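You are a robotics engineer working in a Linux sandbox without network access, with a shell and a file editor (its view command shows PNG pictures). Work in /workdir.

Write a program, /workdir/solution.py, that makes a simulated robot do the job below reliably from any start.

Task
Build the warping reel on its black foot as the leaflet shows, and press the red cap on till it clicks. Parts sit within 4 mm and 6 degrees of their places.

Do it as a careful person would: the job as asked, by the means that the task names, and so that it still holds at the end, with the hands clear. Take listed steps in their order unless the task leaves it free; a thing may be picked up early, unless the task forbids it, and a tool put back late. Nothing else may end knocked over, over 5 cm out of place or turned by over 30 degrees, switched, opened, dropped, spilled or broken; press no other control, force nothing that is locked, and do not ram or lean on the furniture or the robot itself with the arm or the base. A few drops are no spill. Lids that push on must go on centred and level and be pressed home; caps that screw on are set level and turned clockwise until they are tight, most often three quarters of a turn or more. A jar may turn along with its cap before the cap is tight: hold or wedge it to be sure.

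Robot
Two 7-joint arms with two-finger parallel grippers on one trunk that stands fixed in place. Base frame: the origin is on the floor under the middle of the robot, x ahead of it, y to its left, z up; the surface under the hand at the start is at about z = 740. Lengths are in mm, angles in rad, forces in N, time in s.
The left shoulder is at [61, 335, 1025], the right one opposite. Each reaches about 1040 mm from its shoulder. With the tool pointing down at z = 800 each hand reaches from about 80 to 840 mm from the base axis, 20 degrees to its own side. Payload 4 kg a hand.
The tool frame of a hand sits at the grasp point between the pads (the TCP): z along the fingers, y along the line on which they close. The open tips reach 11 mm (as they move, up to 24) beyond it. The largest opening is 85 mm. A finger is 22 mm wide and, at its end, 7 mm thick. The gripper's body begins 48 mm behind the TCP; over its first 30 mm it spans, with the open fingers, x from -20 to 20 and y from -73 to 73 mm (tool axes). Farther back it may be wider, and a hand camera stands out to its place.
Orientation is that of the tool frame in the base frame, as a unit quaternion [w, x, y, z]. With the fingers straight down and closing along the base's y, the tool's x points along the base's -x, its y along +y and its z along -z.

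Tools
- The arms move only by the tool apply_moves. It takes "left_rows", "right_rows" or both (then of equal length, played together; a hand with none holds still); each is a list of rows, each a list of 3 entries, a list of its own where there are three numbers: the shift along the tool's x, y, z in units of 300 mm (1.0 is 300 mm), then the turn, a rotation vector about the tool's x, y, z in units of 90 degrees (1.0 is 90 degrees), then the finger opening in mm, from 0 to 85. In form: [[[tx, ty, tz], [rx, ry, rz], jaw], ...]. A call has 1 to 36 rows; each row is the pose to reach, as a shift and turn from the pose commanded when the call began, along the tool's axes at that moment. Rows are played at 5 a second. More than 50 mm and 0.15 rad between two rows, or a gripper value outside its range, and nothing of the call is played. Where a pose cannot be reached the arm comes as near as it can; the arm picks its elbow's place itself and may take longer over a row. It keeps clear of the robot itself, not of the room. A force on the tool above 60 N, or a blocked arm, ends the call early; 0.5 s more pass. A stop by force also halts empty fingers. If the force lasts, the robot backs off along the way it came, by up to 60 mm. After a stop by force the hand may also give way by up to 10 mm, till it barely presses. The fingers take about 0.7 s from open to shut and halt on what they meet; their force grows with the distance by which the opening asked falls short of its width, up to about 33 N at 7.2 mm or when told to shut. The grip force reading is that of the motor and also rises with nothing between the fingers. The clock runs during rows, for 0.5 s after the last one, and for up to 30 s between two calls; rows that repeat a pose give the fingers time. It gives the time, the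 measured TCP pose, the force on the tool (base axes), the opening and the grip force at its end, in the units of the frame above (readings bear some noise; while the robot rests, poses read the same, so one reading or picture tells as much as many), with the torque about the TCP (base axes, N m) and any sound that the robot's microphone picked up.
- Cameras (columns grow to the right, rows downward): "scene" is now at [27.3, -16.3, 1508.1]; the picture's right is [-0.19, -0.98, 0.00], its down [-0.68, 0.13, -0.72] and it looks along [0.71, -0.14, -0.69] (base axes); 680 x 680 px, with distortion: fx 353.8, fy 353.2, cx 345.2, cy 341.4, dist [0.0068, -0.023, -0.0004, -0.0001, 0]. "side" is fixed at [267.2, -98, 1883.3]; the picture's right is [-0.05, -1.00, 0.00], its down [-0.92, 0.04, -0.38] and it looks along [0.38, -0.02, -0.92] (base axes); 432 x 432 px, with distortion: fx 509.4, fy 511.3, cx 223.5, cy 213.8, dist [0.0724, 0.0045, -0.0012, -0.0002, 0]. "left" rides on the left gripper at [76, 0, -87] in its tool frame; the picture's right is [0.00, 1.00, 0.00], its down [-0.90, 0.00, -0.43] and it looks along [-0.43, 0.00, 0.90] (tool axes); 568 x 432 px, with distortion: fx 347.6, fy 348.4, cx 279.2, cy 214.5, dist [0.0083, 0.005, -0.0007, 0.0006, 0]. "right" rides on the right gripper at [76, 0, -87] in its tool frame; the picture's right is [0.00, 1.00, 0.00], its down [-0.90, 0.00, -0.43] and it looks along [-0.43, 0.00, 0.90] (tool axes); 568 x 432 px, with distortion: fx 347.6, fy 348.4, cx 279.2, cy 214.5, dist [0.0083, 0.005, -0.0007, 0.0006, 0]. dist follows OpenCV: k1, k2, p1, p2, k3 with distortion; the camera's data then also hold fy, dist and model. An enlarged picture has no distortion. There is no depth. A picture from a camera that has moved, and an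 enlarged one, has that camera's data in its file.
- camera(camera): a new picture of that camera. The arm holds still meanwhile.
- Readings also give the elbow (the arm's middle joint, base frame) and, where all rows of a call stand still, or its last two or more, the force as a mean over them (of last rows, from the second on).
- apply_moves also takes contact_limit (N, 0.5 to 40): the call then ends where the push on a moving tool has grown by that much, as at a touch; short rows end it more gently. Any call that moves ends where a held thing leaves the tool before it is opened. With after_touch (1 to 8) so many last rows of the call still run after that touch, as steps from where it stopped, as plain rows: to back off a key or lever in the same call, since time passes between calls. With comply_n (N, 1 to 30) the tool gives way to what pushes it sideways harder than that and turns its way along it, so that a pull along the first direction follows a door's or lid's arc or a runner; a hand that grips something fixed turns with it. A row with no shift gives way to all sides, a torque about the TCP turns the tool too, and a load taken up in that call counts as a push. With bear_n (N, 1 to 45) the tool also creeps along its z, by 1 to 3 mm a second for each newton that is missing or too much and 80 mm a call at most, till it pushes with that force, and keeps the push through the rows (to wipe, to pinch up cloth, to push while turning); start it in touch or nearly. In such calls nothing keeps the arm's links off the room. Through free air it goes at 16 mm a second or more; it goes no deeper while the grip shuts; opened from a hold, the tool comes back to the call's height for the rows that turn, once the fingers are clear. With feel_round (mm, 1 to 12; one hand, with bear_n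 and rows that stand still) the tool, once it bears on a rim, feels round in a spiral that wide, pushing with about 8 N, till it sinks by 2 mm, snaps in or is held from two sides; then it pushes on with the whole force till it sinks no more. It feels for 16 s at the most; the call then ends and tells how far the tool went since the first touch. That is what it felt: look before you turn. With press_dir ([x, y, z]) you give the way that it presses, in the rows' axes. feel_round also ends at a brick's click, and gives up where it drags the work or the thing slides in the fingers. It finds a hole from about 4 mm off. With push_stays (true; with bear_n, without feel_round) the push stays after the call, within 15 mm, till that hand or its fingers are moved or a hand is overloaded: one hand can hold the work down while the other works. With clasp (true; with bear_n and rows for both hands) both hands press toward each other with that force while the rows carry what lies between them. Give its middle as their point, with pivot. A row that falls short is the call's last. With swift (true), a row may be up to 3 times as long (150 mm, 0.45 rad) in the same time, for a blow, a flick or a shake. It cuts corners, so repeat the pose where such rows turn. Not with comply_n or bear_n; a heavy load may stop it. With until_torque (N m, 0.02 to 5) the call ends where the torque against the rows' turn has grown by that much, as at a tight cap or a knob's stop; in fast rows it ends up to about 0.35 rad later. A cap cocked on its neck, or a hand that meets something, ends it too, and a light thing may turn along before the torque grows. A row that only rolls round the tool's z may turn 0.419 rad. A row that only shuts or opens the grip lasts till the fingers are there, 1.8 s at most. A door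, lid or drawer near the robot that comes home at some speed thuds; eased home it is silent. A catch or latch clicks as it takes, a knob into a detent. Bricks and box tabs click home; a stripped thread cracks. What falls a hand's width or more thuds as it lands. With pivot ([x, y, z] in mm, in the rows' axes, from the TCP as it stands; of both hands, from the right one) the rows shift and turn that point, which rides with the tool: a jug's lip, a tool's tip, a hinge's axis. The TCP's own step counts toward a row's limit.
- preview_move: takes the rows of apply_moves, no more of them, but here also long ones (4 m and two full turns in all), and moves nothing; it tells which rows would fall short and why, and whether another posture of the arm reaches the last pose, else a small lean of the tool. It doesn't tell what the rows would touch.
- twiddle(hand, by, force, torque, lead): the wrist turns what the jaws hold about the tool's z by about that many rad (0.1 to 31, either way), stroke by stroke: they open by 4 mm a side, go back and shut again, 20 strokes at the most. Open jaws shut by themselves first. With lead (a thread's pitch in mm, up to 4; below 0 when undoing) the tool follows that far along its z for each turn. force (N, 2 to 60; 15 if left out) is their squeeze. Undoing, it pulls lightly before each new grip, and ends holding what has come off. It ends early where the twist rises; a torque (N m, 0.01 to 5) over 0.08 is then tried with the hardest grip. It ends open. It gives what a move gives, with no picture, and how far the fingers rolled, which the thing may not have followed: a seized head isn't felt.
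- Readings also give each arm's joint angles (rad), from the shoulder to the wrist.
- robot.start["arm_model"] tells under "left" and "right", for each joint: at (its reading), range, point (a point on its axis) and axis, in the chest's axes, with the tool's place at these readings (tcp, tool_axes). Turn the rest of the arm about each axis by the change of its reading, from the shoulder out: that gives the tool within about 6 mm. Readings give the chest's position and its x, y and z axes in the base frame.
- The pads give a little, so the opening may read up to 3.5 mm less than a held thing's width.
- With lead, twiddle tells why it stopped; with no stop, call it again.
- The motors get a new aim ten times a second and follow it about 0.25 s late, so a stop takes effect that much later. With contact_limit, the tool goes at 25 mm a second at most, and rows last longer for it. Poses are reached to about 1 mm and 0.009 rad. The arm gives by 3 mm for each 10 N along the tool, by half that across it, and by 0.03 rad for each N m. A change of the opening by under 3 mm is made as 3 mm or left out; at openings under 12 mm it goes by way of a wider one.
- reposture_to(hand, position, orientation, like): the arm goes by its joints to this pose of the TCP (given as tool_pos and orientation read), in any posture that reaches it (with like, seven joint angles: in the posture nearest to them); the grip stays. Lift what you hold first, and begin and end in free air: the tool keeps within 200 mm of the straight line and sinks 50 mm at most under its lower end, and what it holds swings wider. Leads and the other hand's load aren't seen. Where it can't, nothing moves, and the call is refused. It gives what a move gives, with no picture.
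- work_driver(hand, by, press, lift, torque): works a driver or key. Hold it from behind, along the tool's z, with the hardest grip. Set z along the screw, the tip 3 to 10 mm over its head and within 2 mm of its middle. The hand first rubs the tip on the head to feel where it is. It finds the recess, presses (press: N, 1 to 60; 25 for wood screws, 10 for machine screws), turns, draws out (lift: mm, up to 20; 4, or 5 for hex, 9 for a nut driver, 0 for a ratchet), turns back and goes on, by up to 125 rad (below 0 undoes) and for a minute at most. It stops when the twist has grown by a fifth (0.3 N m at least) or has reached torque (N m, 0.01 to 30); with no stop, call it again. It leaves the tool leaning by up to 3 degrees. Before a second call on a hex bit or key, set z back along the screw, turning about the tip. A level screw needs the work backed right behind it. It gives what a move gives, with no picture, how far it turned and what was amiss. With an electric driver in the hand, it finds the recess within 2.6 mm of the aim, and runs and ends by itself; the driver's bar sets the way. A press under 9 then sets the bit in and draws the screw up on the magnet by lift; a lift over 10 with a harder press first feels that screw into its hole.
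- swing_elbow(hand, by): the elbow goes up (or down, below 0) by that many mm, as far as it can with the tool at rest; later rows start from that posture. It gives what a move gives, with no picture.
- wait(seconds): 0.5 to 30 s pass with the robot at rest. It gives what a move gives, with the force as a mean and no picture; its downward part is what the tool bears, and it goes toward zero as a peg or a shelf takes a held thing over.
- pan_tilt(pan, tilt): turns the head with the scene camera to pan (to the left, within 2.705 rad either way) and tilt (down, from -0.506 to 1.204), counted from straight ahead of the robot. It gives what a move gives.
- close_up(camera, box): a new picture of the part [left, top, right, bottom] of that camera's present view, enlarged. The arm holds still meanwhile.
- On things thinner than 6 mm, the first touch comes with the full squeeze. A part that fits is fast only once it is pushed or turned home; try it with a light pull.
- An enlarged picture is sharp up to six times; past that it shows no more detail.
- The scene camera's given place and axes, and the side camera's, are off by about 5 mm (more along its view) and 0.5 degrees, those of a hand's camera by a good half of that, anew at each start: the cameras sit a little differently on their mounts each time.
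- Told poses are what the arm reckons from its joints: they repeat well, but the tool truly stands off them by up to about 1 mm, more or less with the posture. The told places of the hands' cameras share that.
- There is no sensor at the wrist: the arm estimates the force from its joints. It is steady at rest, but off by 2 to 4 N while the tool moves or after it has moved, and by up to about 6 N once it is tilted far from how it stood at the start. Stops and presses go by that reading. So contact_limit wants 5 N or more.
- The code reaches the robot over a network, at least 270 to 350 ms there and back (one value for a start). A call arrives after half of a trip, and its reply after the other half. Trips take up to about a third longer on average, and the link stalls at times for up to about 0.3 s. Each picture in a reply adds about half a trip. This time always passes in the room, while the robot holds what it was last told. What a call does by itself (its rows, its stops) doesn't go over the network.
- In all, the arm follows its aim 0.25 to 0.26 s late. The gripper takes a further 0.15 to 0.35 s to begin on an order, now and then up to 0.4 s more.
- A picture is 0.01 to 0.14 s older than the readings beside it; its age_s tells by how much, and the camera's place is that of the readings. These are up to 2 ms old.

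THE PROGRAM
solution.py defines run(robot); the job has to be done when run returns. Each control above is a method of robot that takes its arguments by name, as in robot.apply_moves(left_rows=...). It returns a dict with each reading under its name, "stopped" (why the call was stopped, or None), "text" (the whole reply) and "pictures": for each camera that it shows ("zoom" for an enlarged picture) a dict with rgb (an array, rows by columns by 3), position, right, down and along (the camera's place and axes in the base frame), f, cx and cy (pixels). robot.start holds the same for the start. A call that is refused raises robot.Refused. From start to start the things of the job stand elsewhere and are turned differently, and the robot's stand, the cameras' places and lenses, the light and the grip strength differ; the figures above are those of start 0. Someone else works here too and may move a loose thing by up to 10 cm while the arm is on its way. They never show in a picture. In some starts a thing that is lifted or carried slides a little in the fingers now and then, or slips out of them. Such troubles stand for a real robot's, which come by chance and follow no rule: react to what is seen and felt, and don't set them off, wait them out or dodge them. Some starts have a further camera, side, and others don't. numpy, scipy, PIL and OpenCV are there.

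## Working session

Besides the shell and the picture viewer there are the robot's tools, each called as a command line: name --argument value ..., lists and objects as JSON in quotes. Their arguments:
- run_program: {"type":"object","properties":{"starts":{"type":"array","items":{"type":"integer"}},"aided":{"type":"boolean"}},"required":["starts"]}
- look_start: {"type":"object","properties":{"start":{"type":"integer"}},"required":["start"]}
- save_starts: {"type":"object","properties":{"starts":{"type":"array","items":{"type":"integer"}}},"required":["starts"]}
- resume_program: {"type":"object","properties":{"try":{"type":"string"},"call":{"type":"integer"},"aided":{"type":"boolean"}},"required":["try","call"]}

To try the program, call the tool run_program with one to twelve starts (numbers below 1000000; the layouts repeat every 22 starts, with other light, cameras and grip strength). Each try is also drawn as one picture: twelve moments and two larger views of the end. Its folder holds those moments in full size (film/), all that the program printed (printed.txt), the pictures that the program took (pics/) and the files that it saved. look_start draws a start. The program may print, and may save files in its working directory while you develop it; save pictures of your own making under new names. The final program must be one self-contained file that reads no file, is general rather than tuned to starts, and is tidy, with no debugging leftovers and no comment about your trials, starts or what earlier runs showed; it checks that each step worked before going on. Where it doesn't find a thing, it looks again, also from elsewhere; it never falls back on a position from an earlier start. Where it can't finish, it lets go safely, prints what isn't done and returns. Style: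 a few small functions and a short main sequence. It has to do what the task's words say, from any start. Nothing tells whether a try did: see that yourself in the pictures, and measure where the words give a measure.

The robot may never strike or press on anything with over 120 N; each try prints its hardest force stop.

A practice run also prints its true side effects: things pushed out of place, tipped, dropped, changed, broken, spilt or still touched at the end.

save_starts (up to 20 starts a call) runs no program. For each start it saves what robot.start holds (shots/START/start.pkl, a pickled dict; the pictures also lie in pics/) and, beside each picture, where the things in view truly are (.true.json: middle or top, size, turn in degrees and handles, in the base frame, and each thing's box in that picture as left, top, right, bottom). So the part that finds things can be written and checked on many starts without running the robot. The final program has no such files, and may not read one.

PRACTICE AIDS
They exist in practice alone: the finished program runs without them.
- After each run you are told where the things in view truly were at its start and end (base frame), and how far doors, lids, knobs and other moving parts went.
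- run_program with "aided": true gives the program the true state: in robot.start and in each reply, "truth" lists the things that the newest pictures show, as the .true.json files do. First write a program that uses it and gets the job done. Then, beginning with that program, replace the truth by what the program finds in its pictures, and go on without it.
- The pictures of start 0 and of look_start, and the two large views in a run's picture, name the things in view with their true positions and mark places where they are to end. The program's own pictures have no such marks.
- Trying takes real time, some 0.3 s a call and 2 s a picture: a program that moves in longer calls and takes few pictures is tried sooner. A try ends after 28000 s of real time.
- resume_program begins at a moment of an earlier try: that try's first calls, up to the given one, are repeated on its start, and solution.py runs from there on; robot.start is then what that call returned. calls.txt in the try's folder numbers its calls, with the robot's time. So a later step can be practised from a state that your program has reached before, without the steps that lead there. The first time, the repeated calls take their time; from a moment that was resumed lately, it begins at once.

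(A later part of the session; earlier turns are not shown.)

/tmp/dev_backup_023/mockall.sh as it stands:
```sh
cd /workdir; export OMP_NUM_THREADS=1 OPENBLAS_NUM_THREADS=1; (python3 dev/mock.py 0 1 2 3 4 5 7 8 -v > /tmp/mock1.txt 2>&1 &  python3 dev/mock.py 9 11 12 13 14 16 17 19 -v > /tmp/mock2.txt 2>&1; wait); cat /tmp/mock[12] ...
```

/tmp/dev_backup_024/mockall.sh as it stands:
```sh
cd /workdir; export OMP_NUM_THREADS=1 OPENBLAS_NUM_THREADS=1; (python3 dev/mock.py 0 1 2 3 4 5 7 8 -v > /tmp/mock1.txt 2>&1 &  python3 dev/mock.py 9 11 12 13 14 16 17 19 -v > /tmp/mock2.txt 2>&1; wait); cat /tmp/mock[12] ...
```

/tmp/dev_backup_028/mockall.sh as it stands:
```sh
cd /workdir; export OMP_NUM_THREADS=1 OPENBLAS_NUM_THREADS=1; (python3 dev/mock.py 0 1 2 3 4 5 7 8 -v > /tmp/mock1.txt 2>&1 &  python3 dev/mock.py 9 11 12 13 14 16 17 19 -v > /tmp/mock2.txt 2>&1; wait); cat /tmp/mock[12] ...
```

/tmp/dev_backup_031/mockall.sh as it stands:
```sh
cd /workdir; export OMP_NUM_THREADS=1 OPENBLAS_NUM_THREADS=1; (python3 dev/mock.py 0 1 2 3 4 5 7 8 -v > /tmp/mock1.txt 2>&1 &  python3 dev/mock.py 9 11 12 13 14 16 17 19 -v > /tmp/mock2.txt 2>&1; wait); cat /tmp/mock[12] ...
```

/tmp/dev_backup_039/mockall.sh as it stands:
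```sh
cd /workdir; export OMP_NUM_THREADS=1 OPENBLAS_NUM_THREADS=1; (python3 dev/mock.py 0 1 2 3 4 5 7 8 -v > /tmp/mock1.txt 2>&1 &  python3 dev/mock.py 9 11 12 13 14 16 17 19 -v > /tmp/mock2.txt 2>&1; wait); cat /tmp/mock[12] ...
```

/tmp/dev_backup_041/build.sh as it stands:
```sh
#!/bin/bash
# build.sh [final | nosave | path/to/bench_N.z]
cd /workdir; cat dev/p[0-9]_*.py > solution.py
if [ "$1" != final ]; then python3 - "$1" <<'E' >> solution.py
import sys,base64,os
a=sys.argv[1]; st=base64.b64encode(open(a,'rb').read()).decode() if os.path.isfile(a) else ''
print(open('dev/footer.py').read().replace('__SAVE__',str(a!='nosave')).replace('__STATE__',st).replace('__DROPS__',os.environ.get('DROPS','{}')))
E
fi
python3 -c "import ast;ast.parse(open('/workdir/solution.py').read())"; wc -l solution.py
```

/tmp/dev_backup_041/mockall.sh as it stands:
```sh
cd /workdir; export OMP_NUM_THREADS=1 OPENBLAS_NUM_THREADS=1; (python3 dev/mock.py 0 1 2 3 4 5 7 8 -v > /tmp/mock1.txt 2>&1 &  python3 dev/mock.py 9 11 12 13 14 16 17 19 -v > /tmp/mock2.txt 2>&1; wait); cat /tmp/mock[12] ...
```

```bash
cd /workdir && time bash dev/mockall.sh; awk 'length>120' dev/p[0-9]_*.py | head; python3 -m pyflakes --version 2>/dev/null
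```

```text
R R 0: R 0.7 | 0.92 R 0.58 0.65 1.16 1.41 1.28 1.28 0.97 1.0 R 1.13 R    built 10 yaw -80 robot s 468 cpu 13
R R 1: 0.62 | R 0.36 R 0.7 R 0.53 R 1.29 1.55 1.32 1.43 0.8 R 0.89 R 1.23 R    built 10 yaw -65 robot s 494 cpu 20
R R 2: R 0.68 | 0.89 R 0.57 0.64 1.19 0.99 1.38 1.39 1.05 1.07 R 1.32 R    built 10 yaw 95 robot s 465 cpu 17
R R 3: 0.6 | 1.07 0.47 0.54 1.26 1.27 1.08 1.16 0.8 R 0.83 R 0.97 R    built 10 yaw -75 robot s 462 cpu 13
R R 4: 0.57 | 1.1 R 0.65 0.72 R 1.35 1.26 1.14 1.22 R 0.94 R 0.88 R 0.88 R    built 10 yaw -70 robot s 471 cpu 13
R R 5: 0.68 | 0.44 R 0.57 0.65 1.08 1.44 1.29 1.37 R 0.72 R 0.9 R 1.18 R    built 10 yaw -65 robot s 478 cpu 16
R R 7: R 0.48 | 0.49 R 0.56 0.63 R 1.21 1.43 1.23 1.31 R 1.09 0.7 R 0.69 R    built 10 yaw 105 robot s 474 cpu 17
R R 8: 0.57 | 1.05 0.91 1.0 R 1.08 1.38 1.07 1.16 1.31 1.09 R 0.86 R    built 10 yaw -45 robot s 457 cpu 13
R R 9: 0.61 | 0.77 0.78 0.91 R 1.11 1.37 1.16 1.24 R 1.25 0.4 R 0.4 R    built 10 yaw -55 robot s 463 cpu 14
R R 11: 0.53 | 1.07 R 0.63 0.7 R 1.23 1.29 1.13 1.2 R 1.05 0.92 R 0.92 R    built 10 yaw -70 robot s 471 cpu 13
R R 12: R 0.59 | 0.59 R 0.58 R 0.52 R 1.49 1.5 1.28 1.56 R 0.52 R 0.7 R 0.74 R    built 10 yaw -80 robot s 508 cpu 28
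R R 13: 0.59 | 0.41 R 0.51 0.58 1.09 1.46 1.3 1.37 0.31 R 0.3 R R -0.07    built 10 yaw -75 robot s 475 cpu 22
R R 14: R 0.68 | 0.58 0.57 0.65 1.2 0.98 1.24 1.31 1.01 1.04 R 1.09 R    built 10 yaw -80 robot s 476 cpu 20
R R 16: R 0.48 | 0.73 R 0.6 0.55 1.07 1.55 1.55 1.24 R R 0.47 R 0.68 R R 0.41 R    built 10 yaw -75 robot s 508 cpu 18
R R 17: 0.67 | 0.62 R 0.93 R 0.31 R 1.05 1.53 1.24 1.32 0.39 R 0.96 R 1.14 R    built 10 yaw -60 robot s 477 cpu 23
R R 19: 0.65 | 0.44 R 0.54 1.01 R 1.06 1.41 1.19 1.27 1.11 R 0.63 R 0.63 R    built 10 yaw 125 robot s 463 cpu 22
real	2m50.979s
user	4m59.856s
sys	0m1.090s
```

```bash
cd /workdir && cp solution.py /tmp/solution_042.py && cp -r dev /tmp/dev_backup_043 && dev/build.sh && cat dev/footer.py && cat dev/brief.sh dev/brief2.sh; ls -d tries/* 2>/dev/null | tail -3; ls
```

```text
2147 solution.py


# ================================================================ DEV FOOTER
_MAXT=7; _DROPS=__DROPS__; _SAVE=__SAVE__; _STATE='__STATE__'
import time as _time, pickle as _pickle, traceback as _tb, inspect as _insp
_S = dict(n=0, bench=None, truth={}, t0=_time.time())
def _desc(t):
    return f"{t.shape.name or 'x'} {np.round(t.at,1).tolist()} yaw {bearing(t.pose[:3,0]):.1f} lean {np.round(np.degrees(np.arcsin(np.clip(t.pose[:2,2],-1,1))),1).tolist()}{'' if t.pose[2,2]>0 else ' DOWN'}"
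def _log(*a):
    b=_S['bench']; print(f"[{b.left.readings.get('time',0):.0f}s #{_S['n']}]" if b else '', *a)
class _Robot:
    def __init__(s, r): s._r=r; s.start=r.start
    def __getattr__(s, name):
        f=getattr(s._r,name)
        if not callable(f) or isinstance(f,type): return f
        def g(**k):
            try: r=f(**k)
            except s._r.Refused as e: _log('   REFUSED',name,str(e)[:200]); raise
            _S['n']+=1
            if 'truth' in r: _S['truth']=r['truth']
            if r.get('stopped'): _log('   stopped:',r['stopped'][:110])
            for key in r:
                if 'sound' in key or 'hear' in key: _log('   SOUND',repr(key),r[key],[l for l in r['text'].splitlines() if str(r[key]) in l])
            for p in r.get('pictures',{}).values(): p['call']=_S['n']
            return r
        return g
def _ov(tag, things, views, others=()):
    ims=[]
    for view in views:
        im=np.clip(view.rgb,0,255).astype(np.uint8)[:,:,::-1].copy()
        for t in things:
            P,_=visible_edges([t],view,[o for o in list(others)+list(things) if o is not t])
            for u,v in view.pixels(P): cv2.circle(im,(int(round(u*16)),int(round(v*16))),10,(255,255,0),-1,cv2.LINE_AA,4)
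        ims.append(cv2.copyMakeBorder(im,0,max(0,440-im.shape[0]),0,0,cv2.BORDER_CONSTANT))
    h=min(i.shape[0] for i in ims)
    cv2.imwrite(f"ov_{_S['n']:03d}_{tag}.jpg",np.hstack([i[:h] for i in ims]),[1,88])
_names={id(v):k for k,v in list(globals().items()) if isinstance(v,Shape)}
def _dump(tag, views, **extra):
    b=_S['bench']; T=lambda t:t and (_names[id(t.shape)],t.pose.copy(),t.sure)
    _pickle.dump(dict(tag=tag,views=[(v._call,v._corr,v._hand) for v in views],foot=T(b.foot),leaflet=T(b.leaflet),rack=T(b.rack),built=[T(t) for t in b.built],loose=[T(t) for t in b.loose],table=b.table,
        hands={h.name:(h.pose,T(h.held),h.grip,h.correction) for h in (b.left,b.right)},truth=_S['truth'],**extra),open(f"st_{_S['n']:03d}_{tag}.pkl",'wb'))
_vi=View.__init__
def _view_init(s,picture,correction=np.eye(4),hand=()):
    _vi(s,picture,correction,hand); s._call=np.array(picture['position']).tolist()+[picture['f'],picture['cx'],picture['cy']]; s._corr=correction; s._hand=(hand[0].pose,hand[0].shape.corners[:,1].max()*2-15) if len(hand) else None
View.__init__=_view_init
def _wrap(owner,name,after=None,before=None):
    f=owner[name] if isinstance(owner,dict) else getattr(owner,name)
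    def g(*a,**k):
        if before: before(*a,**k)
        r=None
        try:
            r=f(*a,**k); return r
        finally:
            if after:
                try: after(r,*a,**k)
                except Exception: _tb.print_exc()
    if isinstance(owner,dict): owner[name]=g
    else: setattr(owner,name,g)
_G=globals()
_wrap(Bench,'__init__',lambda r,b,*a:_S.update(bench=b))
_wrap(Bench,'find_fixtures',lambda r,b:_log('fixtures',_desc(b.foot),_desc(b.leaflet)))
_wrap(Bench,'calibrate',lambda r,b,h:_log('calib',h.name,np.round(h.correction[:3,3],2),np.round(turn_of(h.correction),2),_desc(b.foot)))
def _after_scan(r,b,views,shape,sure=None):
    _log('scan',len(views),shape.name,'' if sure is None else 'sure')
    if len(views)>1 or shape is STAVE: _ov('scan',b.things(),views)
    for t in b.loose+[b.rack]*(STAVE is shape and b.rack is not None):
        if t.shape is shape or t is b.rack: _log('     ',_desc(t),t.sure,round(likeness([t],views,b.things(but=t)),2))
_wrap(Bench,'scan',_after_scan,lambda b,views,shape,sure=None:_dump('scan_'+_names[id(shape)],views,shape=_names[id(shape)]))
def _after_fit(r,thing,views,others,*a,**k):
    who=_insp.stack()[2].function
    if who=='<genexpr>': who=_insp.stack()[3].function
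    if who in ('take','measure_seat','calibrate','follow_foot','inspect'): _log('   fit',who,_desc(thing),r,round(likeness([thing],views,others),2))
    if who in ('take',): _ov(who,[thing],views,others); _dump(who,views,thing=(_names[id(thing.shape)],thing.pose))
_wrap(_G,'refit',_after_fit)
def _after_best(r,guesses,views,others,*a,**k):
    who=_insp.stack()[2].function
    if who=='spot_on_seat':
        _log('   seated?',_desc(r[0]),round(r[1],2),round(colour_share(r[0],views,others),2))
        if _insp.stack()[4].function=='put_on': _ov('seated',[r[0]],views,others); _dump('seated',views,thing=(_names[id(r[0].shape)],r[0].pose))
_wrap(_G,'best_of',_after_best)
def _after_upright(r,stave,views,others,least):
    up,ln=Thing(STAVE,frame(stave.at)),Thing(STAVE,frame(stave.at)); search([up],views,others,2); sway(ln,views,others)
    a=fit([up],views,others,(1,1,0.5,0.5,0.5,0)); b=fit([ln],views,others,(1,1,0.5,2,2,0))
    _log('   upright?',r,len(views),np.round(stave.at[:2]),round(a,2),'lean',np.round(np.degrees(ln.pose[:2,2]),1),round(b,2),'glint',is_covered(stave,others) and [round(float(hole_light(stave,v)),2) for v in views])
    if not r or len(views)>1: _ov('upright',[ln],views,others)
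    if stave is _S['bench'].parts(STAVE)[0] or len(views)>1: _dump('upright',views)
_wrap(_G,'is_upright',_after_upright)
def _tool(p): return f"at {np.round(p[:3,3],1).tolist()} head {wrapped(bearing(p[:3,1])+90):.0f} tilt {np.degrees(np.arccos(-p[2,2])):.0f}"
_wrap(_G,'take',lambda r,b,h,t,tool:_log('took',h.name,h.width,_tool(h.pose),h.readings[h.name+'_joint angles']),lambda b,h,t,tool:_log('TAKE',_desc(t),_tool(t.pose@tool)))
def _before_held(h,views,o=()): _S['g0']=h.held.pose.copy(); _dump('held',views)
_wrap(_G,'measure_held',lambda r,h,views,o=():_log('held',_desc(h.held),'moved',np.round(h.held.at-_S['g0'][:3,3],1),np.round(turn_of(h.held.pose@inv(_S['g0'])),1),round(likeness([h.held],views,o),2)),_before_held)
_wrap(_G,'measure_seat',lambda r,b,h,views,seat:(_log('seat',r is not None and np.round(r[:3,3],1),_tool(h.pose),h.readings[h.name+'_joint angles']),_ov('seat',[h.held,b.foot]+b.built,views)))
_wrap(_G,'lower',lambda r,h,seat:_log('lowered:',r,'off',h.held and np.round(h.held.at-seat[:3,3],1),h.readings[h.name+'_ft_force']),lambda h,seat:_log('over: off',np.round(h.held.at-seat[:3,3],1)))
_wrap(_G,'let_go',lambda r,h:_log('   let go',np.round(h.pose[:3,3]-(_S['lg']@shift(z=-32))[:3,3],1)) if norm(h.pose[:3,3]-(_S['lg']@shift(z=-32))[:3,3])>2.5 else 0,lambda h:_S.update(lg=h.pose))
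def _save(r,b,shape):
    T=lambda t:t and (_names[id(t.shape)],t.pose.copy(),t.sure)
    small=lambda p:{k:(np.zeros(v.shape,np.uint8) if k=='rgb' else v) for k,v in p.items()}
    st={k:v for k,v in b.robot.start.items() if k not in ('pictures','truth')}; st['pictures']={k:small(v) for k,v in b.robot.start['pictures'].items()}
    b.left.note(b.robot.wait(seconds=0.5))
    d=dict(green=np.packbits(b.overview.colours['green']>0),ov=(b.overview.f,b.overview.centre,b.overview.pose,b.overview.rgb.shape),start=st,head=small(b.head_picture),hc=b.head_correction,table=b.table,foot=T(b.foot),leaflet=T(b.leaflet),rack=T(b.rack),built=[T(t) for t in b.built],loose=[T(t) for t in b.loose],
           hands={h.name:(h.aim,h.opening,h.correction) for h in (b.left,b.right)},n=_S['n'])
    import zlib; open(f"bench_{_S['n']}.z",'wb').write(zlib.compress(_pickle.dumps(d))); _log('SAVED',len(b.built),'built')
if _SAVE:
    _wrap(_G,'put_on',lambda r,b,h:h.held or _save(r,b,None)); _wrap(Bench,'get_ready',lambda r,b:_save(r,b,None))
if _STATE:
    import zlib,base64
    _D=_pickle.loads(zlib.decompress(base64.b64decode(_STATE))); _S['n']=_D['n']
    def _T(t):
        if not t: return None
        x=Thing(_G[t[0]],t[1]); x.sure=t[2]; return x
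    def _restore(b):
        b.head_picture,b.head_correction,b.table=_D['head'],_D['hc'],_D['table']
        b.foot,b.leaflet,b.rack=_T(_D['foot']),_T(_D['leaflet']),_T(_D['rack']); b.built=[_T(t) for t in _D['built']]; b.loose=[_T(t) for t in _D['loose']]
        if 'ov' in _D:
            v=b.overview=View.__new__(View); v.f,v.centre,v.pose,sh=_D['ov']; v.eye=v.pose[:3,3]; v.rgb=np.zeros(sh,np.uint8); v.colours={'green':np.unpackbits(_D['green'])[:sh[0]*sh[1]].reshape(sh[:2]).astype(np.float32)}
        for h in (b.left,b.right):
            h.aim,h.opening,h.correction=_D['hands'][h.name]
            if h.aim is None: h.aim=h.pose
        b.begun=len(b.built)+1
        if 'held' in _D:
            h=getattr(b,_D['held'][0]); h.held=_T(_D['held'][1]); h.held.pose=shift(z=_D['held'][2])@h.held.pose; h.grip=inv(h.pose)@h.held.pose; h.opening=0; b.begun=len(b.built)+1
    Bench.get_ready=_restore
_play=Hand.play
def _drop_play(h,poses,**k):
    b=_S['bench']; n=len(b.built)
    if h.held and _DROPS.get(n) and {'travel','line_up'}<={f.function for f in _insp.stack()}:
        i=max(1,int(len(poses)*_DROPS[n].pop(0))); _play(h,poses[:i]); _log('DROP',_desc(h.held)); h.opening=round(h.width)+15
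        h.held=None; _play(h,poses[i:i+2] or poses[-1:]); h.opening=0; _play(h,[h.aim]*3)
        raise Trouble('test drop')
    ok=_play(h,poses,**k)
    if 'bear_n' in k or k.get('contact_limit')==16: _log('   PRESS',{a:v for a,v in k.items() if a!='press_dir'},np.round(poses[-1][:3,3],1),np.round(h.pose[:3,3],1),h.readings[h.name+'_ft_force'],h.readings.get('the '+h.name+' tool went since the first touch'))
    elif not ok and h.readings['stopped'] and h.held: _log('   held at',np.round(h.held.at,1),h.readings[h.name+'_ft_force'])
    elif not ok and not h.readings['stopped']:
        m=inv(poses[-1])@h.pose; _log('   MISSED',h.name,np.round(m[:3,3],1),np.round(turn_of(m),1),h.joints.tolist(),_tool(poses[-1]),len(poses))
    return ok
Hand.play=_drop_play
def _timed(owner,name):
    t=[]
    _wrap(owner,name,lambda r,*a,**k:(lambda d:d>1.5 and _log('   CPU',name,round(d,1)))(_time.process_time()-t.pop()),lambda *a,**k:t.append(_time.process_time()))
for _o,_n in ((_G,'plan'),(Hand,'travel'),(Bench,'scan'),(Hand,'viewpoints'),(_G,'measure_held'),(_G,'find_rack'),(Bench,'seat'),(_G,'stand_by')): _timed(_o,_n)
_ea=Hand.ease
def _ease(h,poses): e=_ea(h,poses); _S.setdefault('ease',[]).append(round(float(e),2)); return e
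Hand.ease=_ease
def _after_travel(r,h,*a,**k):
    e=_S.pop('ease',[]); now=h.linkage.leeway(h.joints,[h.pose],0)[0]
    if len(e)>1 or now<0.4 or min(e,default=0)<0.35: _log('   travel',h.name,e[:3],len(e),max(e,default=0),'now',round(now,2),h.joints.tolist())
_wrap(Hand,'travel',_after_travel)
_wrap(Hand,'nod',lambda r,h,*a:_log('NOD',r,_tool(h.pose),h.joints.tolist())); _wrap(Hand,'unwind',lambda r,h,*a:_log('UNWOUND',h.name,h.joints.tolist()))
_ti=Trouble.__init__
class _Abort(Exception): pass
def _trouble(s,*a):
    _ti(s,*a); _log('TROUBLE',*a); k=len(_S['bench'].built); _S.setdefault('tr',[]).append(k)
    if _S['tr'].count(k)>_MAXT: raise _Abort()
Trouble.__init__=_trouble
_run=run
def run(robot):
    r=_Robot(robot)
    if _STATE: r.start={**_D['start'],**{k:v for k,v in robot.start.items() if k!='pictures'}}
    try: _run(r)
    except _Abort: pass
    finally: _log('END wall',round(_time.time()-_S['t0']),'cpu',round(_time.process_time()))
grep "^\[" runs/$1*/printed.txt | grep -v "      stave \[\|   rack \[\|scan 1 \|SAVED\|fit follow_foot.*True\|fit calibrate.*True\|fit inspect\|seated?.* 0.0$\|travel \| FEEL\|TAKE" | sed 's/ \[[-0-9., ]*\]$//; s/stopped in row/row/; s/: the force on the tool changed.*/ force/; s/; the commanded.*//' | cut -c1-150
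for d in runs/$1*/; do echo "== $d"; grep "^\[" $d/printed.txt | grep "TROUBLE\|stopped\|MISSED\|SOUND\|let go\|calib \|seated?.* 0\.[5-9][0-9]* [01]\.\|held \|lowered\|DROP\|END\|fit.*False\|PRESS" | grep -v "fit inspect" | sed 's/stopped in row/row/; s/: the force on the tool changed.*/ force/; s/; the commanded.*//; s/, .press_dir.*)\]}/}/; s/ yaw [-0-9.]* lean/ lean/' | cut -c1-140; done
dev
dev_v1
pics
runs
shots
solution.py
start0
```

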